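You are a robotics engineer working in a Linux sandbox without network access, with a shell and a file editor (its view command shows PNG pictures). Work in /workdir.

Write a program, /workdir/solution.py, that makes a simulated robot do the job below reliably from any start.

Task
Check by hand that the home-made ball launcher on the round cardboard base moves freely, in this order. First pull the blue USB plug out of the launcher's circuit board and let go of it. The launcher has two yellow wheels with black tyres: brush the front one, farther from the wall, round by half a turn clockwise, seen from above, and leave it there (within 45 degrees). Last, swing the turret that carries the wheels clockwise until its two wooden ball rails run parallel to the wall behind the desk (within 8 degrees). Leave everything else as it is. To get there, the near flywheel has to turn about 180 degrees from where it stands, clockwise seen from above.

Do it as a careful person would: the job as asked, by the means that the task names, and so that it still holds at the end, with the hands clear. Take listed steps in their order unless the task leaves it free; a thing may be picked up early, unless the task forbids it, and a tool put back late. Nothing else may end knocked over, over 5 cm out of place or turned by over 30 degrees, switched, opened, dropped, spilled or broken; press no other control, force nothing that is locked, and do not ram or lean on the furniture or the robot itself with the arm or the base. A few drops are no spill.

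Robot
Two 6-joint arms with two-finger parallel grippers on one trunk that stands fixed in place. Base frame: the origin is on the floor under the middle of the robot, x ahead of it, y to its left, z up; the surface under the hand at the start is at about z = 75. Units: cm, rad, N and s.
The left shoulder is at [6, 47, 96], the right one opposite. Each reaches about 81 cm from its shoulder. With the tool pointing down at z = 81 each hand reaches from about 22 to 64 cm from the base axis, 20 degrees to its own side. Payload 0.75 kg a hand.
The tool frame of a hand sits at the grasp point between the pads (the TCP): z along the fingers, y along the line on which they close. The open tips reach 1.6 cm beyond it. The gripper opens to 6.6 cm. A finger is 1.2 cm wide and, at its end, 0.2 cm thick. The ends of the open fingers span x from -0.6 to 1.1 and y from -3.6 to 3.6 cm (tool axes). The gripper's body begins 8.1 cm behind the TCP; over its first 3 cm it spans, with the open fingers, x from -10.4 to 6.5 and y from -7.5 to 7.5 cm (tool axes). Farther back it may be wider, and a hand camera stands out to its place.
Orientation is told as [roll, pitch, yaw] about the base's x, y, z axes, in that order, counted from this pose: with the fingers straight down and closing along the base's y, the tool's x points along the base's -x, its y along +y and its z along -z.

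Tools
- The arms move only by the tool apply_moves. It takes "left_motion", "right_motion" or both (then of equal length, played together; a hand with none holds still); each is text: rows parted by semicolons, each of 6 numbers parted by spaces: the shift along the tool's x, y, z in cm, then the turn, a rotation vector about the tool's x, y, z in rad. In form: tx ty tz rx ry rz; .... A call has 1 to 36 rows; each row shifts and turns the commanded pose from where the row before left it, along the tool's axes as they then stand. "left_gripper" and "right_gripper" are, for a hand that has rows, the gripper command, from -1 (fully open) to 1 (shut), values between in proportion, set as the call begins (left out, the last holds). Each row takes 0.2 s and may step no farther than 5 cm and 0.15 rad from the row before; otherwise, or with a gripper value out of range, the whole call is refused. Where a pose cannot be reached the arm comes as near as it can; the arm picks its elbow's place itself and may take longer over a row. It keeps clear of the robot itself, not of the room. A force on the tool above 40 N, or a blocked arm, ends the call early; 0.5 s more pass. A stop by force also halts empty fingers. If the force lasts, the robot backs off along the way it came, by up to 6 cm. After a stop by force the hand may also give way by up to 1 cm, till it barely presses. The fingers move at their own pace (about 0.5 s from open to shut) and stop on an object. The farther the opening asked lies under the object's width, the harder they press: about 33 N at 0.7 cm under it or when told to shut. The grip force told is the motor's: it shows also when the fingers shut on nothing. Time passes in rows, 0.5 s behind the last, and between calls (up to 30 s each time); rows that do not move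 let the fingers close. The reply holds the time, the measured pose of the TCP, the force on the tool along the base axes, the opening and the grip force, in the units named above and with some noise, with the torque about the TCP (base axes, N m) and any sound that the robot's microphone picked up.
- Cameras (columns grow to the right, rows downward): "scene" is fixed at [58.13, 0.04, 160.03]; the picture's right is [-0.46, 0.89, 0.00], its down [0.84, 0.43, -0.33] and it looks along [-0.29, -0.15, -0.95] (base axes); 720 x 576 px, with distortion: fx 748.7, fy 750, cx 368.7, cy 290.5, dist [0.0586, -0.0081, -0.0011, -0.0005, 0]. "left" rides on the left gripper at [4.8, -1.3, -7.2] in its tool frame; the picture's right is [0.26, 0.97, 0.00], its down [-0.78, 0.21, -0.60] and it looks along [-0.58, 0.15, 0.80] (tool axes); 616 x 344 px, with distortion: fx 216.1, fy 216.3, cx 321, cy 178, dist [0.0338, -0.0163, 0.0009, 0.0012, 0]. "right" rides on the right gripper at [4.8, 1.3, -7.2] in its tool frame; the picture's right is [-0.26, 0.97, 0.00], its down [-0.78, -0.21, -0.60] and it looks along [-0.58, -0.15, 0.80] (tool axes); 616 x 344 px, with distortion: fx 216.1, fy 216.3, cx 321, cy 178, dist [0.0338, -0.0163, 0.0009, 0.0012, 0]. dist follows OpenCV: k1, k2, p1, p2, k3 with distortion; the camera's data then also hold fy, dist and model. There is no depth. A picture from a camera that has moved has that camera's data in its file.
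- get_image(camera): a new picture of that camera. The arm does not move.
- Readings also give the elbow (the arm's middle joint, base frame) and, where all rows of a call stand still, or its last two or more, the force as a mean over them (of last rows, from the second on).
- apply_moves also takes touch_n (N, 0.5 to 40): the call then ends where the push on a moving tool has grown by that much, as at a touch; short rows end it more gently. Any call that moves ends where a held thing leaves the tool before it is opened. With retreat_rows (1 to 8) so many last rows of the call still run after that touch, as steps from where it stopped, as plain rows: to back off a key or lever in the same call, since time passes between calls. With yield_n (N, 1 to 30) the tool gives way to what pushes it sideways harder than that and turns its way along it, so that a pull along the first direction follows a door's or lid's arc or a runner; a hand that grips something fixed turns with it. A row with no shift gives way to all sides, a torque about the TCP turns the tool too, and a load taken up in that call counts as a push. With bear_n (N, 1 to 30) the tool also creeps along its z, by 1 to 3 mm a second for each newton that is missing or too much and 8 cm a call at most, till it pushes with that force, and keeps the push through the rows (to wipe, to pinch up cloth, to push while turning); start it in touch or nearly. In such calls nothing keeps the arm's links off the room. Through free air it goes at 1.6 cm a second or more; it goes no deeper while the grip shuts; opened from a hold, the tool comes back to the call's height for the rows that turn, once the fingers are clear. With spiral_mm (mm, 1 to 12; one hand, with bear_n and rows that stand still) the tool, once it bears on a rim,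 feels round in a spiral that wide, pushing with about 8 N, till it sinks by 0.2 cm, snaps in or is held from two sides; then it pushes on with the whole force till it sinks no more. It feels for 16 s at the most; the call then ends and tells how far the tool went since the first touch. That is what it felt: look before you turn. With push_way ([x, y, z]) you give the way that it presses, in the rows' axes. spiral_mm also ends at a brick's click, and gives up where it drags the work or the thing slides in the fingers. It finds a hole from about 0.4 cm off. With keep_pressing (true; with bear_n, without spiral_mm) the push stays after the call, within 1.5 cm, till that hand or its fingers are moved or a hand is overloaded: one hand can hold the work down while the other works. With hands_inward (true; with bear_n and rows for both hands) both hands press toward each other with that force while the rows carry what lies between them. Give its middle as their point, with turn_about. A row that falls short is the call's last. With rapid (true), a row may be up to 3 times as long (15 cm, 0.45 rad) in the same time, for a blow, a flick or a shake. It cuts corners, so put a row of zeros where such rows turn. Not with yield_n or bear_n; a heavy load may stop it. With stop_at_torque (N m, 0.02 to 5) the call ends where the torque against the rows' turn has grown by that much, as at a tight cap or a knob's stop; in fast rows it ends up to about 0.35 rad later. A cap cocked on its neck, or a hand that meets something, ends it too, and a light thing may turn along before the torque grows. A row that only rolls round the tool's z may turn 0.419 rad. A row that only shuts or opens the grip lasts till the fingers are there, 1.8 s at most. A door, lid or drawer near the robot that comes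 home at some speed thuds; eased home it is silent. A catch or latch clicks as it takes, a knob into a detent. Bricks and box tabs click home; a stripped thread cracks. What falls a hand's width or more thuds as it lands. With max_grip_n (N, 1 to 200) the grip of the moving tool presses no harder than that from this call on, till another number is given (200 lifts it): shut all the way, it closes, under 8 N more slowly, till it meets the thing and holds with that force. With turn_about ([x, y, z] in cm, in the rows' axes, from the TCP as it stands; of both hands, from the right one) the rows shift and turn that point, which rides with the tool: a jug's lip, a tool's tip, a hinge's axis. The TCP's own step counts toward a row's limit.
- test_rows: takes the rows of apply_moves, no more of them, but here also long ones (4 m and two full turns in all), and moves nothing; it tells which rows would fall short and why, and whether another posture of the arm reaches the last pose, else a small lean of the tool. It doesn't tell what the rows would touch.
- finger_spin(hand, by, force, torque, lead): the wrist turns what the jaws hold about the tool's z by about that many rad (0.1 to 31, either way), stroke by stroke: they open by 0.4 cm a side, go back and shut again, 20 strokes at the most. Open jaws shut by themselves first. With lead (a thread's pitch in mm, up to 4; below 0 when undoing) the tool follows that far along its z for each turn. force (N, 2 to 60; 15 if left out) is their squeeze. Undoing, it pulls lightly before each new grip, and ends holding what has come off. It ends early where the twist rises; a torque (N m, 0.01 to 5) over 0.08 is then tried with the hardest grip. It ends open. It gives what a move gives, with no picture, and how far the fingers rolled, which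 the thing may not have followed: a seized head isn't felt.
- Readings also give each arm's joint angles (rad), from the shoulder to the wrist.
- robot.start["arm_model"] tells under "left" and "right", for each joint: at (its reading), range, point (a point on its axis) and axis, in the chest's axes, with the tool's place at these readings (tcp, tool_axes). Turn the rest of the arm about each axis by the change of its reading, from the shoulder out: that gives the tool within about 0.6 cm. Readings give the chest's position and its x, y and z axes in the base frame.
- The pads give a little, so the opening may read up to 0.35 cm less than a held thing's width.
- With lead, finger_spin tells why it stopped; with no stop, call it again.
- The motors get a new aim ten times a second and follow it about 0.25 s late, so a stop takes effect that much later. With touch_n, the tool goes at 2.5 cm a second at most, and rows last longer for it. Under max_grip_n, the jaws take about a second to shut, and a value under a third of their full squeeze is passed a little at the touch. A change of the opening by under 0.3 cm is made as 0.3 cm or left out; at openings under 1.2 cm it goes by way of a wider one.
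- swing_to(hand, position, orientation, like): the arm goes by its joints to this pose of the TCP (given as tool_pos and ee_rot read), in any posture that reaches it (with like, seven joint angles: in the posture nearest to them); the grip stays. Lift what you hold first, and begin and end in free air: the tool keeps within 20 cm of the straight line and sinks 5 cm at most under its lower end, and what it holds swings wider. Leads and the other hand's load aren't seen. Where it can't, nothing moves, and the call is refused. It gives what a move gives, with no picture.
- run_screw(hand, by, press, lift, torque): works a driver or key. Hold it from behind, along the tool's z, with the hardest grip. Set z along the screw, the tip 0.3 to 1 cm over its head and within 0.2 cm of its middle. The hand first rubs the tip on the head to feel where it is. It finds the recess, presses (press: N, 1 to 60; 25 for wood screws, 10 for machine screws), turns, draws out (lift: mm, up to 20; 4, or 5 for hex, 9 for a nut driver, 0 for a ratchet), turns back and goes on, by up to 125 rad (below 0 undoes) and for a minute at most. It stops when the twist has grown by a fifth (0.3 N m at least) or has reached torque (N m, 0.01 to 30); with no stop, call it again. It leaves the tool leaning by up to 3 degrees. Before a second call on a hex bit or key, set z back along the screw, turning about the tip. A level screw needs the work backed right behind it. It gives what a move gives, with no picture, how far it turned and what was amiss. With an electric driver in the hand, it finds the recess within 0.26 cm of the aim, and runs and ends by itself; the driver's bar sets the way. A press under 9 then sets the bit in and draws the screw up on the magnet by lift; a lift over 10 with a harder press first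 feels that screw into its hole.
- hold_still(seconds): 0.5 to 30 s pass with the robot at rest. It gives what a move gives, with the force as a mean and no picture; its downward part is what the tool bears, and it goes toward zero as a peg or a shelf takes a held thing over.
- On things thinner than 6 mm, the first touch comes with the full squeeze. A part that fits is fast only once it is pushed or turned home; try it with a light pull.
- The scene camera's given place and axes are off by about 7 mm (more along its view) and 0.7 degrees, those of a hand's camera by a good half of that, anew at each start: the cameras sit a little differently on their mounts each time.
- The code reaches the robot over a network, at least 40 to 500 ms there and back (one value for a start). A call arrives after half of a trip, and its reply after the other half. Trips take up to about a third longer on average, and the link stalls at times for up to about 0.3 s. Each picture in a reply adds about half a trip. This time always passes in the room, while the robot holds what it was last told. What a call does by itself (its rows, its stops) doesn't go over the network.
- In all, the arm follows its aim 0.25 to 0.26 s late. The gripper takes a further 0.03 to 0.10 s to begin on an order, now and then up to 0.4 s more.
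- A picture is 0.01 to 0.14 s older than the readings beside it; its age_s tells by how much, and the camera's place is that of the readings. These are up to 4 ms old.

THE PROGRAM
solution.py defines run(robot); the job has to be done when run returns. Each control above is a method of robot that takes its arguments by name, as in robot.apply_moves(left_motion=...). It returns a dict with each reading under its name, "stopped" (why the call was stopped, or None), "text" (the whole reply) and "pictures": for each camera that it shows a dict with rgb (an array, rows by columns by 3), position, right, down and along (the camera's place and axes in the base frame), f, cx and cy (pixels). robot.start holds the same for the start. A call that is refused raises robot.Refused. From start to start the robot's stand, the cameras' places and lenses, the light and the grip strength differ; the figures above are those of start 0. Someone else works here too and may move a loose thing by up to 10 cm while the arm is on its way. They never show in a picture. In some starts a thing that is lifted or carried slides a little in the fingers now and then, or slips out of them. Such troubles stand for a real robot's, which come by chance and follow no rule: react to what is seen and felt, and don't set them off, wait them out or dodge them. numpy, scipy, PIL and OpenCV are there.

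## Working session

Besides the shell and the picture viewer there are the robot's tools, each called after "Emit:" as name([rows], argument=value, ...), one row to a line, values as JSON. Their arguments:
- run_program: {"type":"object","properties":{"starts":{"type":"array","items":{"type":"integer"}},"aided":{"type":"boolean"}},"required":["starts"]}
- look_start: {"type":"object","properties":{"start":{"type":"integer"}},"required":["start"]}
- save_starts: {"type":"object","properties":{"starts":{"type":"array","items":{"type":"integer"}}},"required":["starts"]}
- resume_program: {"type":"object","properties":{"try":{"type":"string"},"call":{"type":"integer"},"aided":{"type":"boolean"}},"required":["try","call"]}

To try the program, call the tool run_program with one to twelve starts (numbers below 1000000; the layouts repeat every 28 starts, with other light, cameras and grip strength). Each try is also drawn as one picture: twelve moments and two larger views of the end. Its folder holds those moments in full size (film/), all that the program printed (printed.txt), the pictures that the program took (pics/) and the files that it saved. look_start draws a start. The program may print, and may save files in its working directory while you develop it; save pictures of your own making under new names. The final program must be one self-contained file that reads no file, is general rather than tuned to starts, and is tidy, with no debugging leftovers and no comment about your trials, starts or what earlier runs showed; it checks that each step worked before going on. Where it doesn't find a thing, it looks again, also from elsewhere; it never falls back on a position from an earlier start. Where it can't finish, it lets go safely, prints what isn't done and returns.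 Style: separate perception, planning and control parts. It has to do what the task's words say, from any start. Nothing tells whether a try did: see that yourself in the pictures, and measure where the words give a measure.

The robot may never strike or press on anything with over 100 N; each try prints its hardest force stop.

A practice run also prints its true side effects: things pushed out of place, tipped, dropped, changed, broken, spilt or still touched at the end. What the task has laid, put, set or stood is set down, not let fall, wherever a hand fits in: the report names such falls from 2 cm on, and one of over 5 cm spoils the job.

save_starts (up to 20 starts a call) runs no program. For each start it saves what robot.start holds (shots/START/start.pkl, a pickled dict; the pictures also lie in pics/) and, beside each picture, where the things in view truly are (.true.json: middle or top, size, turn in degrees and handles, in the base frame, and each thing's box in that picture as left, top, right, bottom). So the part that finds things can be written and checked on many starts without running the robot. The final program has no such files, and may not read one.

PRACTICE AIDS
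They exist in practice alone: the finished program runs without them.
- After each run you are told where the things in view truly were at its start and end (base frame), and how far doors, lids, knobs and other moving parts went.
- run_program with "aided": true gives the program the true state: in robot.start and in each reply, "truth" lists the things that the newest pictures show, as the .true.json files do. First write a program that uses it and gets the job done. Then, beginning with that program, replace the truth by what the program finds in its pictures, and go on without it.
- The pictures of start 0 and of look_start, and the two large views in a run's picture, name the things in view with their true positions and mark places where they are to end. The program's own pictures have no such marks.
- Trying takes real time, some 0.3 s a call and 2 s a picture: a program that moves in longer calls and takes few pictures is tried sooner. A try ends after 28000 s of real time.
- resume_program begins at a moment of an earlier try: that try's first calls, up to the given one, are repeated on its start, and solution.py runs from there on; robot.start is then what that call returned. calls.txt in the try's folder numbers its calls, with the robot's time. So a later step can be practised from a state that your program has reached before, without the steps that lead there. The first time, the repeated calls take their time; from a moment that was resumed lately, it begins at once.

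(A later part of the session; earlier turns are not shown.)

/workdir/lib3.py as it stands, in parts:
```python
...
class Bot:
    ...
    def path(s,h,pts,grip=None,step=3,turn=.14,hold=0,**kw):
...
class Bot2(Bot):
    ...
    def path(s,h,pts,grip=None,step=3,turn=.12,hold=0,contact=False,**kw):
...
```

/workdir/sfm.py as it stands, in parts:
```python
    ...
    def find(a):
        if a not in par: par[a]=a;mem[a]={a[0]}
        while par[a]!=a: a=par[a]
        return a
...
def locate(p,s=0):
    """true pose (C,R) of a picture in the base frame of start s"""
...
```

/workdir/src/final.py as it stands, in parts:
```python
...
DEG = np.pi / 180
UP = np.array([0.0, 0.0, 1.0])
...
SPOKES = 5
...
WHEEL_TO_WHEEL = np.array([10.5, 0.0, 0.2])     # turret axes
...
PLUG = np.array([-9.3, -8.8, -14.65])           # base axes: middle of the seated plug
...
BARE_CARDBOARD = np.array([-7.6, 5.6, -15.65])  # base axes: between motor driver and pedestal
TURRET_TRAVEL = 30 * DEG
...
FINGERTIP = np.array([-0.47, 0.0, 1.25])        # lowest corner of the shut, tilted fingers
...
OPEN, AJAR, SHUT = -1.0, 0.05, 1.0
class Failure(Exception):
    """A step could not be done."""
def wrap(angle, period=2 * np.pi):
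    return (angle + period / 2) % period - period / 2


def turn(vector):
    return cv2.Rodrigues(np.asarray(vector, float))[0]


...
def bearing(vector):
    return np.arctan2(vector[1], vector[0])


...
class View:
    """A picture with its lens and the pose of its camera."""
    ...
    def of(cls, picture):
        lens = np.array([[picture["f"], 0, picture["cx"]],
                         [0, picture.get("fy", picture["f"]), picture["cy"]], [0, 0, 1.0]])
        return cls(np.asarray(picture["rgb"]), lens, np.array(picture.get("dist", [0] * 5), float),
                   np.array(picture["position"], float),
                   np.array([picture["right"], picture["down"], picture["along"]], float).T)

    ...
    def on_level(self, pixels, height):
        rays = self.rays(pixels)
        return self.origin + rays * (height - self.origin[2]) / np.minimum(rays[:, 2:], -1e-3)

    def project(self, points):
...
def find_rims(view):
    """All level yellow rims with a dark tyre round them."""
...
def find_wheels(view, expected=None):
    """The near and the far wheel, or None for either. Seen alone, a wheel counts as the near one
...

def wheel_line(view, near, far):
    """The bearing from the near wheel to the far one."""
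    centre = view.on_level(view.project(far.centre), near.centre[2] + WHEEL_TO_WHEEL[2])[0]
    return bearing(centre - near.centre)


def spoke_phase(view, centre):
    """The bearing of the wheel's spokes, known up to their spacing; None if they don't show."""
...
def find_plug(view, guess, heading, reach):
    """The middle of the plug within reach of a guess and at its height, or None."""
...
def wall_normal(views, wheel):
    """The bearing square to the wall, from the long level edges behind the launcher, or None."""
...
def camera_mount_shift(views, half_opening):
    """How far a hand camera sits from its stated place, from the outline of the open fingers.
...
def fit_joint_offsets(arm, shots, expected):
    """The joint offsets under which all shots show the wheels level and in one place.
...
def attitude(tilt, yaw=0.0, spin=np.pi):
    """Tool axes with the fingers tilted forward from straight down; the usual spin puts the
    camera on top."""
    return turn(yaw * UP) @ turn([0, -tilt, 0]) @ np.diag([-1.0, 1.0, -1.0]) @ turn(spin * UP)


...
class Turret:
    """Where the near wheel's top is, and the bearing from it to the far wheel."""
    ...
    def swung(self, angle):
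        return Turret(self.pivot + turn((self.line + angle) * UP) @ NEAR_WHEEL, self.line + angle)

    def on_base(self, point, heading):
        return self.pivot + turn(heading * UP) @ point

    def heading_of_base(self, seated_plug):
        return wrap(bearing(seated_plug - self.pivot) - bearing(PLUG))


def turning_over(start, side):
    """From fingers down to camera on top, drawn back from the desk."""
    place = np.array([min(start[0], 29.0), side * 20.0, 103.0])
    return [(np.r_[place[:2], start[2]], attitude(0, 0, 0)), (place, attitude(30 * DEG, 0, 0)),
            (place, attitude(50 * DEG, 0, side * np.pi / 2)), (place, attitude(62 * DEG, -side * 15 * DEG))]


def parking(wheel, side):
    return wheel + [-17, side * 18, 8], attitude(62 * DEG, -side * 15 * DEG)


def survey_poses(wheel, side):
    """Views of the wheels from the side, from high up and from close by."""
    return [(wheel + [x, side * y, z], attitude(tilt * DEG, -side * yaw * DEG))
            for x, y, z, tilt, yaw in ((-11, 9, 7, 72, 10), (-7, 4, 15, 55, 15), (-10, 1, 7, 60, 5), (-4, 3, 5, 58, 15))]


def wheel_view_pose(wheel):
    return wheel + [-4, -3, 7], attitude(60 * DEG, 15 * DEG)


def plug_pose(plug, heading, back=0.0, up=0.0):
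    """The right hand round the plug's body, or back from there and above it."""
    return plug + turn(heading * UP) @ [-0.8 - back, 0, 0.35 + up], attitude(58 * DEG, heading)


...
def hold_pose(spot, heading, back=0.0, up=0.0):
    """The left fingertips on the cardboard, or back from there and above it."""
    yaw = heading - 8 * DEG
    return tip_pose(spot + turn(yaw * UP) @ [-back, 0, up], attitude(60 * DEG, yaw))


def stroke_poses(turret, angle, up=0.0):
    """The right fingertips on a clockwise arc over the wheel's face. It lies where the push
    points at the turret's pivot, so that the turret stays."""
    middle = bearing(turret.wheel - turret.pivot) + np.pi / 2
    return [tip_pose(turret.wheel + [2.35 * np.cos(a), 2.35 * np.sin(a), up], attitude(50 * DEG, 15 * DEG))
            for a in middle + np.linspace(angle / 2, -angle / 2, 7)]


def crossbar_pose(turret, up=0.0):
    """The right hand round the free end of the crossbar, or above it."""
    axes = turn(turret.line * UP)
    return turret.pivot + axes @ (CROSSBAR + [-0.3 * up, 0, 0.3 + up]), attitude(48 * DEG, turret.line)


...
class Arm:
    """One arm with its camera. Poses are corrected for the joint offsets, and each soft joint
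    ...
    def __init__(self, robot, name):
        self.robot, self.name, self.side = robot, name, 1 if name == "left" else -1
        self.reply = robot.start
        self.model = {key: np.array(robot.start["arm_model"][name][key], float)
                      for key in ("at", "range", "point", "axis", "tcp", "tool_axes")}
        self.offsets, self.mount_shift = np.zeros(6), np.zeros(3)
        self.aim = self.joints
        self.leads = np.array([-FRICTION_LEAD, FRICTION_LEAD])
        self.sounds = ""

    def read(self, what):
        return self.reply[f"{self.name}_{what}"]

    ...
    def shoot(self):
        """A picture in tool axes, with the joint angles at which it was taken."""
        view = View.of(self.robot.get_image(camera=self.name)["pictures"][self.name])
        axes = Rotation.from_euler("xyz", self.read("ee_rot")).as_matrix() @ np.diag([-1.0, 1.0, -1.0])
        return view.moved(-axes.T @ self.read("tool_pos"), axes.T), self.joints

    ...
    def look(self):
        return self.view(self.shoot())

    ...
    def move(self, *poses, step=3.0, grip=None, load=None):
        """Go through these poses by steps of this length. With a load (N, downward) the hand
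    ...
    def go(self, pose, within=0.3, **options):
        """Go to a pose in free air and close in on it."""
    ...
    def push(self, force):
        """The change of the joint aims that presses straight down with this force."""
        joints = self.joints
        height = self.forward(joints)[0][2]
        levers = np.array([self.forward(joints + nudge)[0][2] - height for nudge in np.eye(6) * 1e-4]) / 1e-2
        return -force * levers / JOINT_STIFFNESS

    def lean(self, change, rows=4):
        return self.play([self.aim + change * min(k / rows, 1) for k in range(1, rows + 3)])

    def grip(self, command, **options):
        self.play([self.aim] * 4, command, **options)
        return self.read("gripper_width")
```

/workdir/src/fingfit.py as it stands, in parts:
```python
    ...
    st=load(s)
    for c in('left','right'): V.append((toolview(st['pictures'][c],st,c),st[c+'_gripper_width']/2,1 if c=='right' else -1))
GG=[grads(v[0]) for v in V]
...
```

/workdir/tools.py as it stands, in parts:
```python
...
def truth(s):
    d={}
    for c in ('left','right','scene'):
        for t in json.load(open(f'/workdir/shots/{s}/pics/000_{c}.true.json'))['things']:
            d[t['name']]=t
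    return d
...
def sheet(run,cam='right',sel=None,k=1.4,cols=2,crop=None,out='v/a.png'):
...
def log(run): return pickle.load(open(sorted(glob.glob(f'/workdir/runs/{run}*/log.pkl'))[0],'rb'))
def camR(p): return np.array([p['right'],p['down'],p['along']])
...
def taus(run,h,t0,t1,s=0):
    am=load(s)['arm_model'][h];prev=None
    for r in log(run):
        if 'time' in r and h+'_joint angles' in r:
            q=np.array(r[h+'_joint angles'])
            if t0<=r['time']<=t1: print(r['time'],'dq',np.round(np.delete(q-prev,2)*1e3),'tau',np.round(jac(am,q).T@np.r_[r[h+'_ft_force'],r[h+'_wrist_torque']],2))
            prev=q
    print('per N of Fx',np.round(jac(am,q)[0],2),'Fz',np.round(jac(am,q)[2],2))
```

```bash
cd /workdir && cat runs/015_start0/printed.txt; cat runs/015_start2/printed.txt; ls runs/015_start0 runs/015_start0/pics; cat shots/0/pics/000_scene.true.json | head -c 3500
```

```text
scene [47.76  0.74 90.87]
left [ 28.45  20.19 103.43] [[ -4.19  -4.91  -9.85   1.96  -6.94 -12.33]
 [  2.4   27.55   4.31   5.48   2.53  -0.17]]
right [ 29.04 -20.12 103.21] [[ -5.25 -17.06  -8.3    3.45 -13.68  -4.72]
 [  1.87  21.47   7.4    6.23  -0.84   3.64]]
survey left [ 0.08  0.09 -0.46]
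survey left [ 0.   -0.08 -0.19]
survey left [ 0.15  0.21 -0.29]
survey left [ 0.   -0.16 -0.74]
fit left [-0.11 -0.02  0.11] [ 0.01  1.09  0.25 -2.01 -0.59  2.65] [48.56  0.98 89.94] 21.03 0.39 0.54
hold [40.68 10.23 79.78] [-0.   -0.1  -0.05]
hold [44.57  9.64 77.34] [-0.08 -0.13  0.02]
survey right [ 0.18 -0.09 -0.42]
survey right [-0.25  0.16 -0.27]
survey right [ 0.21 -0.05 -0.25]
survey right [ 0.13 -0.08 -0.62]
fit right [-0.17 -0.06  0.69] [-0.01  0.09  0.88 -5.76  0.92  0.16] [48.91 -2.09 90.83] 18.08 0.35 0.7
wall -1.63
plug [45.71 -7.84 76.18] [ -3.2   -5.75 -14.65] [-0.02 -0.01 -0.08]
plug [45.71 -7.89 76.18] [ -3.2   -5.8  -14.65] [ 0.01  0.09 -0.04]
Traceback (most recent call last):
  File "solution.py", line 622, in run
    try: _run(TAP)
         ~~~~^^^^^
  File "solution.py", line 600, in run
    p=plug_pose(g,0,*bu); a.go(p,.15); g=find_plug(a.look(),g,0,3); note('plug',g,g-T.wheel,a.pose[0]-p[0])
                                                                                  ~^~~~~~~~
TypeError: unsupported operand type(s) for -: 'NoneType' and 'float'
scene [54.55  4.26 90.06]
left [ 28.97  20.08 103.38] [[ -6.31 -10.85  -8.32   2.76 -10.32  -8.  ]
 [  1.34  24.57   7.35   5.88   0.84   2.  ]]
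right [ 28.97 -20.19 103.44] [[ -4.28  -6.04  -7.97  -5.72 -10.21   3.1 ]
 [  2.36  26.98   8.07   1.64   0.9    7.55]]
survey left [ 0.11  0.28 -0.66]
survey left [-0.04 -0.01 -0.19]
survey left [ 0.1  -0.18 -0.02]
survey left [-0.06 -0.27  0.27]
fit left [-0.62  0.18 -0.19] [0.01 1.04 0.15 0.76 1.19 0.22] [52.46  4.88 90.09] 19.91 0.42 0.58
hold [44.72 14.2  79.87] [ 0.14 -0.03 -0.1 ]
hold [48.43 13.54 77.33] [-0.11 -0.13 -0.14]
survey right [ 0.07  0.04 -0.77]
survey right [ 0.04 -0.1  -0.34]
survey right [0.09 0.03 0.03]
survey right [-0.03  0.1  -1.42]
fit right [ 0.46 -0.05 -0.19] [-0.01  0.55  0.51  0.3   1.69 -0.74] [52.07  5.13 90.25] 19.92 0.32 0.53
wall 1.1
plug [48.79 -0.89 75.6 ] [ -3.28  -6.02 -14.65] [0.04 0.22 0.16]
plug [48.89 -0.84 75.6 ] [ -3.18  -5.97 -14.65] [-0.01 -0.05  0.08]
Traceback (most recent call last):
  File "solution.py", line 622, in run
    try: _run(TAP)
         ~~~~^^^^^
  File "solution.py", line 600, in run
    p=plug_pose(g,0,*bu); a.go(p,.15); g=find_plug(a.look(),g,0,3); note('plug',g,g-T.wheel,a.pose[0]-p[0])
                                                                                  ~^~~~~~~~
TypeError: unsupported operand type(s) for -: 'NoneType' and 'float'
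runs/015_start0:
calls.txt
film
film.png
log.pkl
pics
printed.txt
solution.py

runs/015_start0/pics:
000_left.json
000_left.png
000_right.json
000_right.png
000_scene.json
000_scene.png
008_left.json
008_left.png
011_left.json
011_left.png
013_left.json
013_left.png
016_left.json
016_left.png
021_left.json
021_left.png
024_left.json
024_left.png
028_right.json
028_right.png
030_right.json
030_right.png
032_right.json
032_right.png
035_right.json
035_right.png
040_right.json
040_right.png
043_right.json
043_right.png
045_right.json
045_right.png
{"time_s": 0.0, "things": [{"name": "usb plug", "centre": [45.3, -5.9, 76.7], "size": [1.4, 1.2, 4.4], "yaw": -90.0, "tilt": 90, "foot_top_z": [76.2, 77.3], "box": [374, 396, 394, 428]}, {"name": "near flywheel", "centre": [48.1, 0.1, 90.0], "moves": "turns", "axis": [0.0, 0.0, 1.0], "pivot": [48.1, 0.1, 90.0], "now": -0.0, "shut_open": [0.0, 360.0], "box": [391, 411, 464, 487]}, {"name": "launcher turret", "centre": [49.3, 12.1, 97.4], "handles": [[50.7, -8.1, 88.1]], "moves": "turns", "axis": [0.0, 0.0, 1.0], "pivot": [54.6, 2.9, 84.8], "now": 20.0, "shut_open": [0.0, 30.0], "box": [303, 424, 728, 589]}, {"name": "jumper wire", "centre": [46.5, -5.7, 83.3], "corners": [[49.0, -1.0, 85.3], [49.0, -1.0, 85.3], [43.8, -6.9, 83.5], [45.3, -7.0, 84.6]], "top_z": 85.4, "box": [368, 386, 410, 459]}, {"name": "jumper wire", "centre": [47.0, -6.9, 83.2], "corners": [[52.6, -9.4, 78.0], [49.9, -1.9, 85.6], [43.5, -5.6, 85.7], [45.7, -9.0, 81.8]], "top_z": 86.5, "box": [321, 382, 398, 460]}, {"name": "jumper wire", "centre": [47.9, -0.2, 81.0], "corners": [[52.4, -4.1, 79.4], [41.4, 2.1, 77.4], [41.4, 2.1, 77.4], [52.4, -4.3, 77.4]], "top_z": 82.9, "box": [365, 415, 464, 481]}, {"name": "jumper wire", "centre": [37.3, 7.7, 74.6], "corners":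 [[42.5, 7.0, 76.5], [41.5, 8.6, 76.8], [34.4, 9.0, 72.7], [34.2, 5.8, 72.1]], "top_z": 76.8, "box": [498, 383, 537, 449]}, {"name": "jumper wire", "centre": [42.9, 6.5, 76.6], "corners": [[51.9, 7.9, 77.4], [51.9, 7.9, 77.4], [33.8, 6.0, 74.2], [33.8, 6.0, 74.2]], "top_z": 77.4, "box": [481, 377, 519, 470]}, {"name": "hot glue stick", "centre": [51.8, -23.9, 76.3], "size": [10.0, 1.1, 1.1], "yaw": -16.0, "tilt": 15, "foot_top_z": [75.7, 77.0], "box": [177, 360, 249, 430]}, {"name": "hot glue stick", "centre": [52.1, -22.7, 76.3], "size": [10.0, 1.1, 1.1], "yaw": -16.0, "tilt": 15, "foot_top_z": [75.7, 77.0], "box": [184, 367, 256, 439]}, {"name": "jumper wire", "centre": [37.0, 8.6, 74.1], "corners": [[41.8, 7.0, 76.3], [39.7, 9.1, 76.0], [34.2, 9.1, 72.4], [35.0, 5.5, 72.3]], "top_z": 76.3, "box": [501, 386, 543, 443]}, {"name": "hot glue stick", "centre": [52.4, -21.5, 76.3], "size": [10.0, 1.1, 1.1], "yaw": -16.0, "tilt": 15, "foot_top_z": [75.7, 77.0], "box": [191, 374, 264, 446]}, {"name": "far flywheel", "centre": [58.0, 3.6, 90.2], "moves": "turns", "axis": [0.0, 0.0, 1.0], "pivot": [58.0, 3.6, 90.2], "now": -0.0, "shut_open": [0.0, 360.0], "box": [378, 530, 455, 586]}, {"name": "jumper wire", "centre": [42.5, 10.1, 75.9], "corners": [[51.2, 11.0, 76.7], [51.2, 11.0, 76.7], [37.3, 8.2, 75.5], [38.9, 5.2, 76.3]], "top_z": 76.7, "box": [493, 402, 542, 489]}, {"name": "jumper wire", "centre": [49.6, -16.1, 76.2], "corners": [[50.8, -20.1, 76.5], [48.5, -12.0, 75.7], [48.5, -12.0, 75.7], [50.8, -20.1, 76.5]], "top_z": 76.9, "box": [246, 401, 320, 419]}, {"name": "jumper wire", "centre": [45.2, -14.2, 75.5], "corners": [[47.2, -10.9, 75.7], [47.2, -10.9, 75.7], [44.0, -17.8, 75.5], [44.0, -17.8, 75.5]], "top_z": 75.7, "box": [295, 360, 335, 413]}]}
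```

View /workdir/start0/pics/000_scene.png

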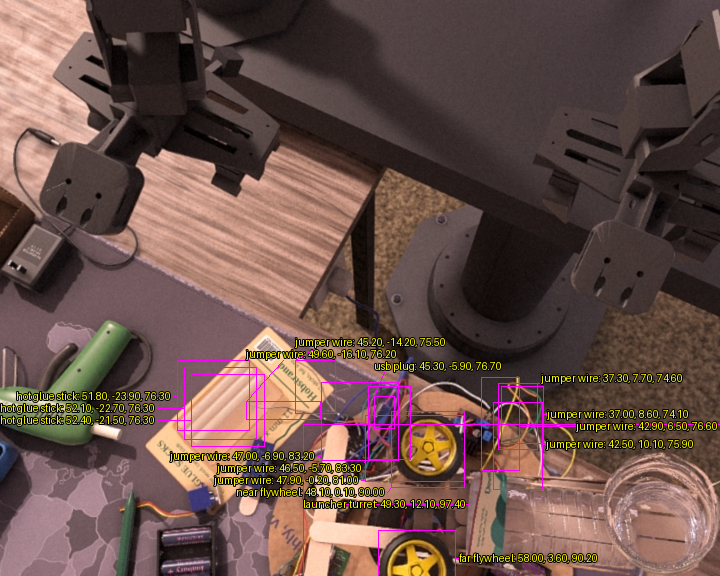

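```bash
cd /workdir && python -c "
from tools import *
sheet('015_start0','right',[-4,-3,-2,-1],k=1.5,cols=2)
"; cat runs/015_start0/calls.txt | cut -c1-160 | head -70
```

```text
1 8.1 s apply_moves
2 10.9 s apply_moves
3 18.9 s apply_moves
4 21.6 s apply_moves
5 23.9 s apply_moves
6 24.0 s get_image
7 26.7 s apply_moves
8 26.9 s get_image
9 29.0 s apply_moves
10 29.1 s get_image
11 31.1 s apply_moves
12 31.2 s get_image
13 34.7 s apply_moves
14 37.2 s apply_moves
15 39.0 s apply_moves
16 39.2 s get_image
17 40.7 s apply_moves
18 40.8 s get_image
19 44.8 s apply_moves
20 47.5 s apply_moves
21 47.6 s get_image
22 50.2 s apply_moves
23 50.3 s get_image
24 52.4 s apply_moves
25 52.6 s get_image
26 54.5 s apply_moves
27 54.7 s get_image
28 58.0 s apply_moves
29 60.0 s apply_moves
30 61.3 s apply_moves
31 61.4 s get_image
32 63.0 s apply_moves
33 63.1 s get_image
34 64.7 s apply_moves
35 64.8 s get_image
```

View /workdir/v/a.png

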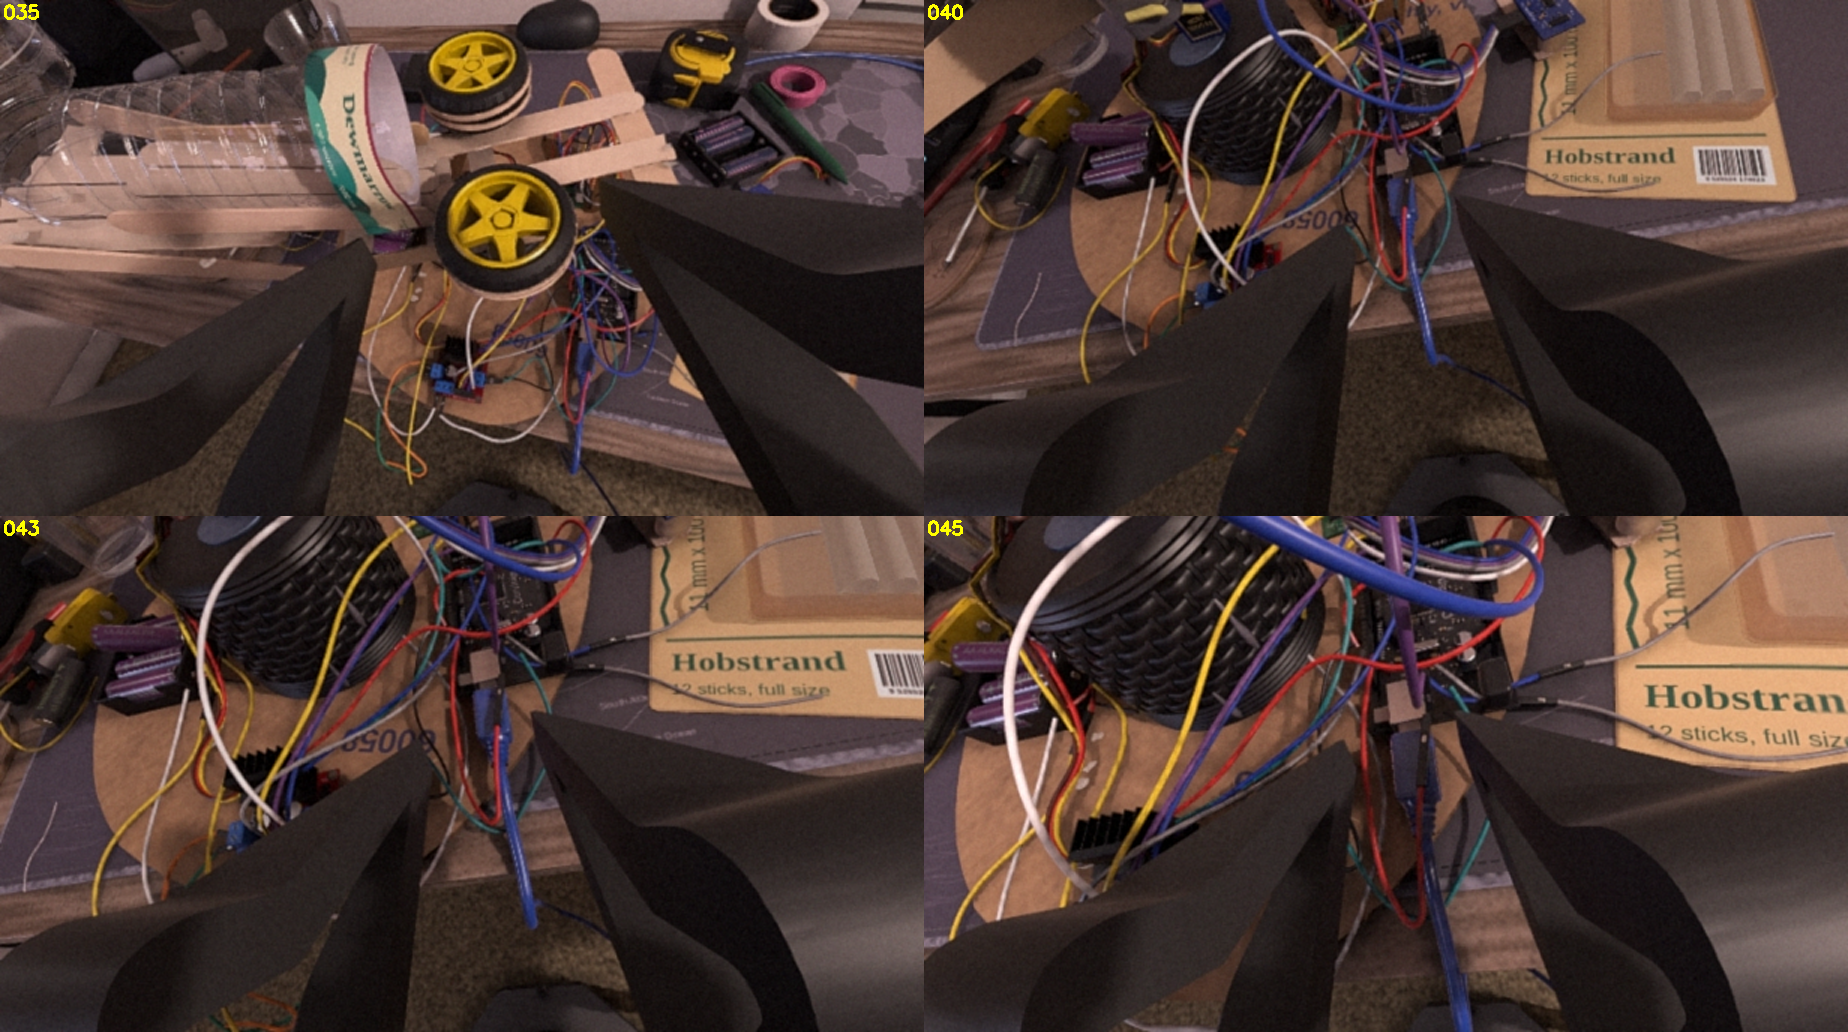

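```bash
cd /workdir && cat > chk.py <<'EOF'
"""dev: true tool pose at each hand picture of a run, from the landmark map"""
import sys; sys.path.insert(0,'src')
from tools import *
import sfm, final as F
from scipy.spatial.transform import Rotation as Rot
np.set_printoptions(precision=2,suppress=True,linewidth=170)
def truetool(run,s,sel=None,cams=('left','right')):
    L=log(run); last=L[0]; ms={'left':np.zeros(3),'right':np.zeros(3)}; out=[]
    for r in L:
        for n in r.get('notes',[]):
            if n[0]=='fit': ms[n[1]]=n[2]
    for k,r in enumerate(L):
        if 'time' in r and 'left_tool_pos' in r: last=r
        for c,p in (r.get('pictures') or {}).items():
            if c not in cams or k==0 or (sel and k not in sel): continue
            t=sfm.locate(p,s)
            if t is None: print(k,c,None); continue
            A=Rot.from_euler('xyz',last[c+'_ee_rot']).as_matrix()@np.diag([-1.,1,-1])
            o=A.T@(np.array(p['position'])-last[c+'_tool_pos'])+ms[c]; Rc=A.T@camR(p).T
            At=t[1].T@Rc.T; Pt=t[0]-At@o
            print(k,c,'n',t[2],'read',np.array(last[c+'_tool_pos']),'true tcp',Pt,'tip',Pt+At@F.FINGERTIP,'z',At[:,2],'y',At[:,1])
            out.append((k,c,Pt,At))
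    return out
if __name__=='__main__': truetool(sys.argv[1],int(sys.argv[2]))
EOF
python chk.py 015_start0 0; python chk.py 015_start2 2; python -c "
from tools import *
for s in (0,1,2): print({k:v['centre'] for k,v in truth(s).items() if 'wheel' in k or 'plug' in k})"
```

```text
6 left n 102 read [36.82  9.82 97.41] true tcp [36.37  8.35 98.25] tip [37.4   8.11 97.43] z [ 0.93 -0.2  -0.3 ] y [-0.21 -0.98  0.03]
8 left n 173 read [ 40.74   4.64 105.65] true tcp [ 40.72   3.7  106.53] tip [ 41.46   3.49 105.44] z [ 0.8  -0.23 -0.56] y [-0.27 -0.96  0.01]
10 left n 153 read [37.86  1.93 97.58] true tcp [37.84  0.82 98.57] tip [38.7   0.7  97.55] z [ 0.87 -0.1  -0.48] y [-0.1  -0.99  0.03]
12 left n 134 read [43.74  3.62 95.06] true tcp [43.46  2.31 95.76] tip [44.25  2.07 94.71] z [ 0.82 -0.24 -0.52] y [-0.28 -0.96  0.01]
16 left n 41 read [40.9  10.36 80.69] true tcp [40.47  8.64 81.38] tip [41.32  8.49 80.36] z [ 0.86 -0.15 -0.48] y [-0.16 -0.99  0.01]
18 left None
21 right n 200 read [36.95 -8.32 97.41] true tcp [36.62 -6.25 99.14] tip [37.69 -6.02 98.38] z [ 0.94  0.22 -0.25] y [ 0.25 -0.97  0.07]
23 right n 238 read [ 40.5   -3.09 105.51] true tcp [ 40.64  -2.17 106.87] tip [ 41.47  -2.02 105.83] z [ 0.83  0.2  -0.51] y [ 0.29 -0.95  0.09]
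25 right n 194 read [38.02 -0.31 97.65] true tcp [37.99  0.97 99.47] tip [38.92  1.04 98.51] z [ 0.9   0.09 -0.43] y [ 0.13 -0.99  0.06]
27 right n 192 read [43.84 -2.32 95.26] true tcp [43.53 -1.03 96.56] tip [44.38 -0.83 95.56] z [ 0.84  0.25 -0.48] y [ 0.33 -0.94  0.09]
31 right n 125 read [38.72 -9.04 82.69] true tcp [38.85 -7.2  84.15] tip [39.66 -7.17 83.09] z [ 0.85  0.03 -0.53] y [ 0.03 -1.   -0.01]
33 right n 89 read [40.88 -8.01 79.78] true tcp [40.9  -6.07 81.28] tip [41.71 -6.05 80.22] z [ 0.85  0.03 -0.53] y [ 0.03 -1.    0.  ]
35 right n 40 read [44.09 -8.14 77.88] true tcp [44.11 -6.14 79.31] tip [44.91 -6.11 78.24] z [ 0.85  0.03 -0.53] y [ 0.03 -1.   -0.  ]
6 left n 102 read [43.67 13.51 96.48] true tcp [44.61 13.87 97.03] tip [45.63 13.73 96.17] z [ 0.94 -0.13 -0.33] y [-0.14 -0.99  0.  ]
8 left n 154 read [ 47.45   8.23 104.91] true tcp [ 47.96   8.51 105.02] tip [ 48.67   8.34 103.91] z [ 0.78 -0.19 -0.59] y [-0.24 -0.97 -0.01]
10 left n 173 read [44.62  5.11 97.05] true tcp [45.34  5.58 97.4 ] tip [46.18  5.53 96.36] z [ 0.86 -0.05 -0.5 ] y [-0.06 -1.   -0.  ]
12 left n 142 read [50.53  7.06 95.26] true tcp [51.2   7.44 95.59] tip [51.98  7.24 94.53] z [ 0.82 -0.2  -0.54] y [-0.23 -0.97  0.01]
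16 left n 26 read [44.76 13.63 80.6 ] true tcp [45.52 13.66 81.42] tip [46.36 13.53 80.39] z [ 0.86 -0.13 -0.5 ] y [-0.14 -0.99  0.01]
18 left None
21 right n 237 read [43.64 -4.71 96.28] true tcp [44.9  -5.59 96.8 ] tip [45.94 -5.47 95.97] z [ 0.94  0.13 -0.31] y [ 0.15 -0.99  0.04]
23 right n 191 read [ 47.56   0.21 104.85] true tcp [ 48.56  -0.52 104.74] tip [ 49.27  -0.39 103.62] z [ 0.78  0.17 -0.6 ] y [ 0.24 -0.97  0.04]
25 right n 198 read [44.63  3.33 97.18] true tcp [45.74  2.3  97.3 ] tip [46.59  2.33 96.27] z [ 0.86  0.04 -0.5 ] y [ 0.07 -1.    0.03]
27 right n 199 read [50.53  1.31 93.71] true tcp [51.64  0.19 93.88] tip [52.4   0.34 92.79] z [ 0.81  0.18 -0.55] y [ 0.24 -0.97  0.04]
32 right n 156 read [42.9  -0.45 83.82] true tcp [44.11 -1.56 84.35] tip [44.93 -1.56 83.29] z [ 0.85  0.   -0.52] y [ 0. -1.  0.]
34 right n 115 read [44.55  0.   80.69] true tcp [45.81 -1.18 81.26] tip [46.62 -1.17 80.2 ] z [ 0.85  0.   -0.52] y [-0.   -1.   -0.01]
38 right n 49 read [47.91  0.06 78.5 ] true tcp [49.08 -1.12 79.15] tip [49.89 -1.1  78.08] z [ 0.85  0.01 -0.53] y [ 0.   -1.   -0.02]
{'usb plug': [45.3, -5.9, 76.7], 'near flywheel': [48.1, 0.1, 90.0], 'far flywheel': [58.0, 3.6, 90.2]}
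{'usb plug': [50.3, -5.9, 76.7], 'near flywheel': [53.1, 0.1, 90.0], 'far flywheel': [63.0, 3.6, 90.2]}
{'usb plug': [50.3, -0.9, 76.7], 'near flywheel': [53.1, 5.1, 90.0], 'far flywheel': [63.0, 8.6, 90.2]}
```

```bash
cd /workdir && cp src/final.py src/final_v0.py && python - <<'EOF'
s=open('src/final.py').read()
s=s.replace('''def wheel_line(view, near, far):
    """The bearing from the near wheel to the far one."""
    centre = view.on_level(view.project(far.centre), near.centre[2] + WHEEL_TO_WHEEL[2])[0]
    return bearing(centre - near.centre)
''','''def at_height(view, rim, height):
    """The rim's centre where its height is known better than its size tells."""
    return view.on_level(view.project(rim.centre), height)[0]


def wheel_line(view, near, far):
    """The bearing from the near wheel to the far one."""
    return bearing(at_height(view, far, near.centre[2] + WHEEL_TO_WHEEL[2]) - near.centre)
''')
s=s.replace('''def survey_poses(wheel, side):''','''def search_poses(side):
    """Views over the desk from high up in front of it."""
    return [(np.array([29.0, side * y, 110.0]), attitude(72 * DEG, -side * yaw * DEG))
            for y, yaw in ((20, 15), (8, 15), (8, -15))]


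def survey_poses(wheel, side):''')
s=s.replace('''def wheel_view_pose(wheel):
    return wheel + [-4, -3, 7], attitude(60 * DEG, 15 * DEG)
''','''def wheel_view_poses(wheel):
    """Views of both wheels between the open right fingers, the best one first."""
    return [(wheel + shift, attitude(60 * DEG, 15 * DEG)) for shift in ([-4, -3, 6], [-6, -2, 9], [-8, -5, 14])]


def lane_pose(wheel):
    """The right hand in front of the launcher, where it can rise and sink freely."""
    return wheel + [-12, -6, 4], attitude(58 * DEG)
''')
s=s.replace('''        self.sounds = ""

''','''        self.sounds = ""
        self.way_out = []

''',1)
s+='''
    def press(self, force):
        """Lean down until the force reading has come to this. Tells whether it has."""
        level = self.pose[0][2]
        for _ in range(7):
            missing = force - self.read("ft_force")[2]
            if missing < 2:
                return True
            if level - self.pose[0][2] > 2 or not self.lean(self.push(min(missing, 12))):
                break
        return False

    def leave(self):
        """Go back out into free air."""
        poses, self.way_out = self.way_out, []
        if poses:
            self.move(poses[0], step=0.7)
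        if poses[1:]:
            self.move(*poses[1:])


# ------------------------------------------------------------------------------------------
# The job
# ------------------------------------------------------------------------------------------

HOLD_FORCE = 31.0
BRUSH_FORCE = 6.0
PULL = 3.0
STROKE = 38 * DEG
WHEEL_GOAL = 174 * DEG      # the turret's swing adds to it as seen from above
SHORT_OF_WALL = 2 * DEG     # the turret's end stop lies just beyond


class Job:
    """The three steps. Each arm knows the turret in its own corrected frame."""

    def __init__(self, robot):
        self.robot = robot
        self.left, self.right = Arm(robot, "left"), Arm(robot, "right")
        self.turrets, self.wall = {}, None
        self.seen_from_above = None

    @property
    def turret(self):
        return self.turrets[self.right]

    def get_ready(self):
        for arm in (self.left, self.right):
            if not arm.move(*turning_over(arm.pose[0], arm.side), grip=OPEN):
                raise Failure(f"the {arm.name} hand was stopped on its way")

    def wheel_from_above(self):
        view = View.of(self.robot.get_image(camera="scene")["pictures"]["scene"])
        return view, min(find_rims(view), key=lambda rim: rim.centre[0], default=None)

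    def launcher_was_moved(self):
        before, (view, rim) = self.seen_from_above, self.wheel_from_above()
        if before is None or rim is None:
            return before is not rim
        return np.linalg.norm(at_height(view, rim, before.centre[2]) - before.centre) > 0.7

    def search(self, arm, by_hand):
        """Roughly where the near wheel is."""
        self.seen_from_above = self.wheel_from_above()[1]
        if self.seen_from_above and not by_hand:
            return self.seen_from_above.centre
        for pose in search_poses(arm.side):
            arm.move(pose, grip=OPEN)
            near, _ = find_wheels(arm.look())
            if near:
                return near.centre
        raise Failure("the launcher's wheels are not to be seen")

    def survey(self, arm):
        """Look at the wheels from several places, to place them and to correct the arm."""
        for attempt in range(3):
            wheel, shots = self.search(arm, by_hand=attempt > 0), []
            arm.way_out = [survey_poses(wheel, arm.side)[0], parking(wheel, arm.side)]
            for pose in survey_poses(wheel, arm.side):
                if not arm.move(pose, grip=OPEN):
                    raise Failure(f"the {arm.name} hand was stopped on its way")
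                shots.append(arm.shoot())
            arm.mount_shift = camera_mount_shift([view for view, _ in shots], arm.read("gripper_width") / 2)
            fit = fit_joint_offsets(arm, shots, wheel)
            if fit and fit[2] is not None:
                arm.offsets, self.turrets[arm] = fit[0], Turret(*fit[1:])
                return [arm.view(shot) for shot in shots]
            arm.leave()
        raise Failure(f"the {arm.name} camera does not show the wheels in one place")

    def survey_right(self):
        views = self.survey(self.right)
        if self.wall is None:
            self.wall = wall_normal(views, self.turret.wheel)

    def look_at_wheels(self):
        """Bring the turret up to date. Gives the bearing of the near wheel's spokes on it."""
        for _ in range(2):
            for pose in wheel_view_poses(self.turret.wheel):
                self.right.move(pose, grip=OPEN)
                view = self.right.look()
                near, far = find_wheels(view)
                phase = far and spoke_phase(view, near.centre)
                if phase is not None:
                    wheel = at_height(view, near, self.turret.wheel[2])
                    self.turrets[self.right] = Turret(wheel, wheel_line(view, near, far))
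                    self.right.way_out = [lane_pose(wheel), parking(wheel, self.right.side)]
                    return phase - self.turret.line
            self.right.leave()
            self.survey_right()
        raise Failure("the wheels' spokes are not to be seen")

    def look_at_plug(self, guess, heading):
        """Close in on the plug from above. Gives its middle, or None."""
        found = None
        for back, up in ((9, 10), (6.5, 7), (3.5, 4)):
            self.right.go(plug_pose(guess, heading, back, up), grip=AJAR)
            self.right.way_out = [plug_pose(guess, heading, 9, 10), parking(self.turret.wheel, self.right.side)]
            plug = find_plug(self.right.look(), guess, heading, 3.0 if found is None else 1.0)
            if plug is not None:
                guess = found = plug
        return found

    def hold_base(self, heading):
        """Press the cardboard down with the left fingertips. Tells whether they hold it."""
        arm, turret = self.left, self.turrets[self.left]
        heading += turret.line - self.turret.line
        spot = turret.on_base(BARE_CARDBOARD, heading)
        way = [hold_pose(spot, heading, *away) for away in ((13, 9), (6, 4.5), (1, 1.3))]
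        arm.move(way[0], grip=SHUT)
        arm.way_out = [way[0], parking(turret.wheel, arm.side)]
        arm.go(way[1])
        if self.launcher_was_moved():
            return False
        arm.way_out = way[::-1] + arm.way_out[1:]
        arm.go(way[2])
        arm.go(hold_pose(spot, heading, 0, 0.5))
        return arm.press(HOLD_FORCE) and abs(arm.pose[0][2] - hold_pose(spot, heading)[0][2]) < 1.2

    def pull_plug(self, plug, heading):
        arm = self.right
        arm.go(plug_pose(plug, heading, 0.3, 1.8), within=0.2)
        arm.way_out.insert(0, plug_pose(plug, heading, 3.5, 4))
        arm.go(plug_pose(plug, heading), within=0.2, step=0.7)
        if 0.8 < arm.grip(SHUT, max_grip_n=200) < 1.8:
            position, axes = arm.pose
            arm.move((position + turn(heading * UP) @ [-PULL, 0, -0.2], axes), step=0.9, load=0)
        arm.grip(AJAR)
        position, axes = arm.pose
        arm.move((position + 3 * UP, axes), step=0.9)

    def unplug(self):
        for _ in range(4):
            self.survey(self.left)
            self.left.leave()
            self.survey_right()
            heading = self.turret.line - TURRET_TRAVEL / 2
            self.right.move(lane_pose(self.turret.wheel))
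            plug = self.look_at_plug(self.turret.on_base(PLUG, heading), heading)
            if plug is not None:
                heading = self.turret.heading_of_base(plug)
                seated = plug - self.turret.pivot
                if self.hold_base(heading):
                    plug = self.look_at_plug(plug, heading)
                    self.pull_plug(plug, heading)
                    plug = self.look_at_plug(plug - turn(heading * UP) @ [PULL, 0, 0], heading)
            self.left.leave()
            self.right.move(lane_pose(self.turret.wheel))
            self.look_at_wheels()
            print("gap", plug - self.turret.pivot - seated, self.right.sounds)
            return

    def brush(self, angle):
        """One stroke of the shut right fingertips that turns the wheel clockwise by this angle."""
        arm, turret = self.right, self.turret
        arm.move(stroke_poses(turret, angle, 2.0)[0], grip=SHUT)
        arm.go(stroke_poses(turret, angle, 0.5)[0], within=0.2, step=0.7)
        arm.lean(arm.push(BRUSH_FORCE + 4))
        level = arm.pose[0][2] - stroke_poses(turret, angle)[0][0][2]
        arm.move(*stroke_poses(turret, angle, level)[1:], step=0.7, load=BRUSH_FORCE)
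        position, axes = arm.pose
        arm.move((position + 2 * UP, axes), step=0.9)

    def turn_wheel(self):
        phase, turned = self.look_at_wheels(), 0.0
        for _ in range(16):
            if abs(WHEEL_GOAL - turned) < 10 * DEG:
                return
            angle = np.clip(WHEEL_GOAL - turned, -STROKE, STROKE)
            self.brush(angle)
            before, phase = phase, self.look_at_wheels()
            turned += 0.7 * angle + wrap(before - phase - 0.7 * angle, 2 * np.pi / SPOKES)
            print("turned", turned / DEG, self.turret.line / DEG, self.turret.pivot)
        raise Failure(f"the wheel has turned by {turned / DEG:.0f} degrees")

    def swing(self, angle):
        """Take the crossbar's free end and lead it round the pivot by this angle."""
        arm, turret = self.right, self.turret
        arm.move(crossbar_pose(turret, 7), grip=-0.2)
        arm.go(crossbar_pose(turret, 2.5))
        arm.go(crossbar_pose(turret), within=0.2, step=0.7)
        if 1.2 < arm.grip(SHUT, max_grip_n=10) < 2.4:
            arm.move(*[crossbar_pose(turret.swung(a)) for a in np.linspace(0, angle, 9)[1:]], step=0.7, load=0)
            self.turrets[arm] = turret.swung(angle)
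        arm.grip(-0.2)
        position, axes = arm.pose
        arm.move((position + 3 * UP, axes), step=0.9)
        arm.move(crossbar_pose(self.turret, 8))

    def swing_turret(self):
        for _ in range(5):
            angle = wrap(self.wall + SHORT_OF_WALL - self.turret.line)
            print("to swing", angle / DEG, self.turret.pivot)
            if abs(angle) < 2.5 * DEG:
                return
            self.swing(angle)
            self.look_at_wheels()
        raise Failure("the turret does not stay parallel to the wall")

    def clear_hands(self):
        for arm in (self.right, self.left):
            arm.leave()


def run(robot):
    job = Job(robot)
    steps = [("pull the USB plug", job.unplug), ("turn the front wheel", job.turn_wheel),
             ("swing the turret", job.swing_turret)]
    try:
        job.get_ready()
        while steps:
            steps[0][1]()
            steps.pop(0)
    except (Failure, robot.Refused) as trouble:
        print(f"Stopped: {trouble}. Not done: {', '.join(name for name, _ in steps)}.")
    job.clear_hands()
'''
open('src/final.py','w').write(s)
EOF
cat > src/dev.py <<'EOF'


class Tap:
    """Dev only: records replies."""
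    def __init__(s,robot): s._r=robot; s.start=robot.start; s.Refused=robot.Refused; s.log=[robot.start]
    def __getattr__(s,n):
        def call(**kw):
            r=getattr(s._r,n)(**kw); s.log.append(dict(r,args=kw,notes=[]))
            if r.get('stopped'): note('STOPPED',r['stopped'])
            if r.get('heard'): note('HEARD',r['heard'])
            return r
        return call
def note(*a):
    TAP.log[-1].setdefault('notes',[]).append(a)
    print(len(TAP.log)-1,*[np.round(x,2) if isinstance(x,(float,np.ndarray)) else x for x in a])
def truths():
    for r in TAP.log[::-1]:
        if r.get('pictures'): return {t['name']:t for t in r.get('truth') or []}
def tr():
    t=truths(); return [t.get(n,{}).get(k) for n,k in(('near flywheel','now'),('launcher turret','now'),('launcher turret','pivot'),('far flywheel','now'),('usb plug','centre'))]
def hook(c,n,f):
    g=getattr(c,n)
    def w(s,*a,**k):
        r=g(s,*a,**k); f(s,r,*a); return r
    setattr(c,n,w)
hook(Job,'survey',lambda s,r,a:note('fit',a.name,a.mount_shift,a.offsets/DEG,s.turrets[a].wheel,s.turrets[a].line/DEG))
hook(Job,'survey_right',lambda s,r:note('wall',s.wall and s.wall/DEG))
hook(Job,'look_at_wheels',lambda s,r:note('wheels',r/DEG,s.turret.wheel,'off wall',(s.turret.line-(s.wall or 0))/DEG,'true',tr()))
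hook(Job,'look_at_plug',lambda s,r,*a:note('plug',r,None if r is None else r-s.turret.wheel,'true',tr()))
hook(Job,'hold_base',lambda s,r,h:note('hold',r,h/DEG,s.left.pose[0],s.left.read('ft_force')))
hook(Arm,'grip',lambda s,r,*a:note('grip',r,s.pose[0],s.read('ft_force')))
hook(Arm,'lean',lambda s,r,*a:note('lean',s.name,s.pose[0]+s.pose[1]@FINGERTIP,s.read('ft_force')))
_run=run
def run(robot):
    import pickle
    global TAP
    TAP=Tap(robot); np.set_printoptions(precision=2,suppress=True,linewidth=170)
    try: _run(TAP)
    finally: pickle.dump(TAP.log,open('log.pkl','wb'))
EOF
cat src/final.py src/dev.py > solution.py && python -c "import solution"
```

```text
(no output)
```

Emit:
run_program(starts=[0], aided=true)

```text
start 0: the program ran to its end; ended at 79 s after 40 calls; force stops 0; side effects: none; picture: runs/016_start0/film.png
truly, at the start (base frame, cm): usb plug middle [45.3, -5.9, 76.7], turned -90.0 degrees; near flywheel middle [48.1, 0.1, 90.0], turned to -0.0 degrees (shut 0.0, open 360.0); launcher turret middle [49.3, 12.1, 97.4], turned to 20.0 degrees (shut 0.0, open 30.0); jumper wire middle [46.5, -5.7, 83.3]; jumper wire middle [47.0, -6.9, 83.2]; jumper wire middle [47.9, -0.2, 81.0]; jumper wire middle [37.3, 7.7, 74.6]; jumper wire middle [42.9, 6.5, 76.6]; hot glue stick middle [51.8, -23.9, 76.3], turned -16.0 degrees; hot glue stick middle [52.1, -22.7, 76.3], turned -16.0 degrees; jumper wire middle [37.0, 8.6, 74.1]; hot glue stick middle [52.4, -21.5, 76.3], turned -16.0 degrees; far flywheel middle [58.0, 3.6, 90.2], turned to -0.0 degrees (shut 0.0, open 360.0); jumper wire middle [42.5, 10.1, 75.9]; jumper wire middle [49.6, -16.1, 76.2]; jumper wire middle [45.2, -14.2, 75.5]
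truly, at the end (base frame, cm): usb plug middle [45.3, -5.9, 76.7], turned -90.0 degrees; near flywheel middle [48.1, 0.1, 90.0], turned to -0.0 degrees (shut 0.0, open 360.0); launcher turret middle [49.3, 12.1, 97.4], turned to 20.0 degrees (shut 0.0, open 30.0); jumper wire middle [47.0, -6.9, 83.2]; jumper wire middle [46.5, -5.7, 83.3]; jumper wire middle [41.8, 12.7, 75.2]; jumper wire middle [42.5, 10.1, 75.9]; jumper wire middle [45.2, -14.2, 75.5]; jumper wire middle [37.3, 7.7, 74.6]; jumper wire middle [37.0, 8.6, 74.1]; jumper wire middle [42.9, 6.5, 76.6]; jumper wire middle [44.2, -5.0, 77.6]; jumper wire middle [43.4, -4.9, 76.3]; jumper wire middle [49.6, -16.1, 76.2]; jumper wire middle [47.9, -0.2, 81.0]; hot glue stick middle [51.8, -23.9, 76.3], turned -16.0 degrees
truly, parts that move: near flywheel turns from 0 (shut) to 360 (open) degrees: -0 at the start, -0 to -0 on the way, -0 at the end; launcher turret turns from 0 (shut) to 30 (open) degrees: 20 at the start, 20 to 20 on the way, 20 at the end; far flywheel turns from 0 (shut) to 360 (open) degrees: -0 at the start, -0 to -0 on the way, -0 at the end
13 fit left [-0.12 -0.    0.18] [ 0.01  0.87  0.33 -1.96 -0.84  2.4 ] [48.52  0.85 89.98] 20.69
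24 fit right [-0.14 -0.1   0.72] [-0.01  0.36  0.3  -5.51  0.89  0.05] [48.99 -1.79 90.9 ] 17.96
24 wall -2.0
32 plug [45.69 -7.79 76.25] [ -3.3   -6.   -14.65] true [-0.0, 20.0, [54.6, 2.9, 84.8], None, [45.3, -5.9, 76.7]]
Stopped: the left hand does not get to where it is needed. Not done: pull the USB plug, turn the front wheel, swing the turret.
```

```bash
cd /workdir && cat > dump.py <<'EOF'
import sys
from tools import *
np.set_printoptions(precision=2,suppress=True,linewidth=200)
run,a,b=sys.argv[1],int(sys.argv[2]),int(sys.argv[3])
L=log(run)
for k,r in enumerate(L):
    if not a<=k<=b: continue
    A=r.get('args',{})
    h='left' if 'left_motion' in A else 'right' if 'right_motion' in A else None
    if h:
        rows=np.array([[float(x) for x in q.split()] for q in A[h+'_motion'].split(';')])
        print(k,r['time'],h,len(rows),'sum',rows.sum(0)[:3],'pos',np.array(r[h+'_tool_pos']),'F',np.array(r[h+'_ft_force']),'w',r[h+'_gripper_width'],'q',np.round(np.delete(r[h+'_joint angles'],2),3).tolist(),r['stopped'] or '', r['text'][:r['text'].find('time')] if len(sys.argv)>4 else '')
    else: print(k,A)
EOF
python dump.py 016 25 41 1; python -c "
from tools import *
print(log('016')[36]['text'])"
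```

```text
25 52.2 right 7 sum [-6.4   4.87 -6.21] pos [35.91 -8.16 93.94] F [ 6.7 15.4 -5.3] w 6.59 q [1.229, 0.36, 1.778, -1.126, 0.998, -1.182]  
26 54.1 right 6 sum [-7.43  1.78  6.37] pos [36.48 -9.33 86.01] F [0.  4.1 5. ] w 3.08 q [1.204, 0.492, 1.895, -1.337, 0.88, -0.911]  
27 55.5 right 4 sum [-0.19  0.19 -0.24] pos [36.38 -9.45 85.88] F [3.2 2.6 5.4] w 3.08 q [1.211, 0.497, 1.902, -1.356, 0.892, -0.894]  
28 {'camera': 'right'}
29 57.4 right 5 sum [-1.2  -1.43  3.06] pos [37.82 -8.36 82.93] F [ -7.1 -12.2   6.1] w 3.08 q [1.185, 0.602, 1.833, -1.391, 0.864, -0.859]  
30 {'camera': 'right'}
31 59.1 right 4 sum [-0.55  0.18  4.2 ] pos [40.89 -8.41 80.05] F [ -7.6 -12.7   7.6] w 3.08 q [1.117, 0.7, 1.77, -1.471, 0.815, -0.81]  
32 {'camera': 'right'}
33 61.6 left 9 sum [-10.95   7.42  11.38] pos [33.3  12.72 87.47] F [-2.7 11.2  4.8] w 0.0 q [1.265, 0.367, 2.164, -1.597, 0.908, -0.733]  
34 63.7 left 7 sum [-2.73  0.88 10.5 ] pos [40.59 10.59 80.05] F [-6.5  9.1  7.3] w 0.0 q [1.101, 0.67, 1.943, -1.798, 0.834, -0.613]  
35 65.1 left 4 sum [ 4.36  1.39 -1.77] pos [41.1   9.65 82.58] F [ 1.   3.  -7.6] w 0.0 q [1.105, 0.625, 1.92, -1.765, 0.838, -0.663]  
36 66.8 left 5 sum [-6.19 -3.15  1.24] pos [39.93 12.15 78.87] F [ 1.3 -3.7  5.5] w 0.0 q [1.105, 0.677, 1.979, -1.782, 0.848, -0.637]  
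37 70.1 right 13 sum [ 2.47  0.22 -8.98] pos [35.29 -8.89 85.65] F [ 6.3 13.4 -9.7] w 3.08 q [1.239, 0.506, 1.89, -1.319, 0.908, -0.899]  
38 73.0 right 11 sum [  7.96  10.23 -11.03] pos [ 31.17 -20.07  98.47] F [ 3.1 14.7 -2.4] w 3.08 q [1.206, -0.195, 2.402, -1.405, 0.784, -1.101]  
39 76.5 left 14 sum [ 4.58  2.04 -9.57] pos [33.82 11.02 85.81] F [  5.8 -12.1 -10.6] w 0.0 q [1.271, 0.456, 2.079, -1.576, 0.923, -0.726]  
40 79.0 left 9 sum [10.26 -7.33 -9.35] pos [31.75 18.59 99.88] F [  4.9 -13.5  -2.4] w 0.0 q [1.22, -0.164, 2.34, -1.415, 0.822, -1.183]  
time: 66.8
left_tool_pos: [39.93, 12.15, 78.87]
left_ee_rot: [-0.129, 1.028, 2.909]
left_ft_force: [1.3, -3.7, 5.5]
left_wrist_torque: [-0.08, 0.46, -0.12]
left_gripper_width: 0.0
left_finger_force: 26.3
left_joint angles: [1.105, 0.677, 0.0, 1.979, -1.782, 0.848, -0.637]
left_elbow: [16.48, 26.11, 115.69]
right_tool_pos: [41.0, -8.31, 80.05]
right_ee_rot: [-0.086, 0.948, 3.059]
right_ft_force: [-3.9, -6.0, 5.5]
right_wrist_torque: [-0.12, -0.11, -0.24]
right_gripper_width: 3.08
right_finger_force: 0.0
right_joint angles: [1.117, 0.702, 0.0, 1.765, -1.473, 0.815, -0.81]
right_elbow: [16.49, -25.51, 115.08]
left joints allow a turn about the tool's z of: [2.269, -3.665]
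chest position: [0.01, 0.0, 96.02]
chest axes: [[1.0, 0.0, 0.0], [0.0, 1.0, 0.0], [0.0, 0.0, 1.0]]
```

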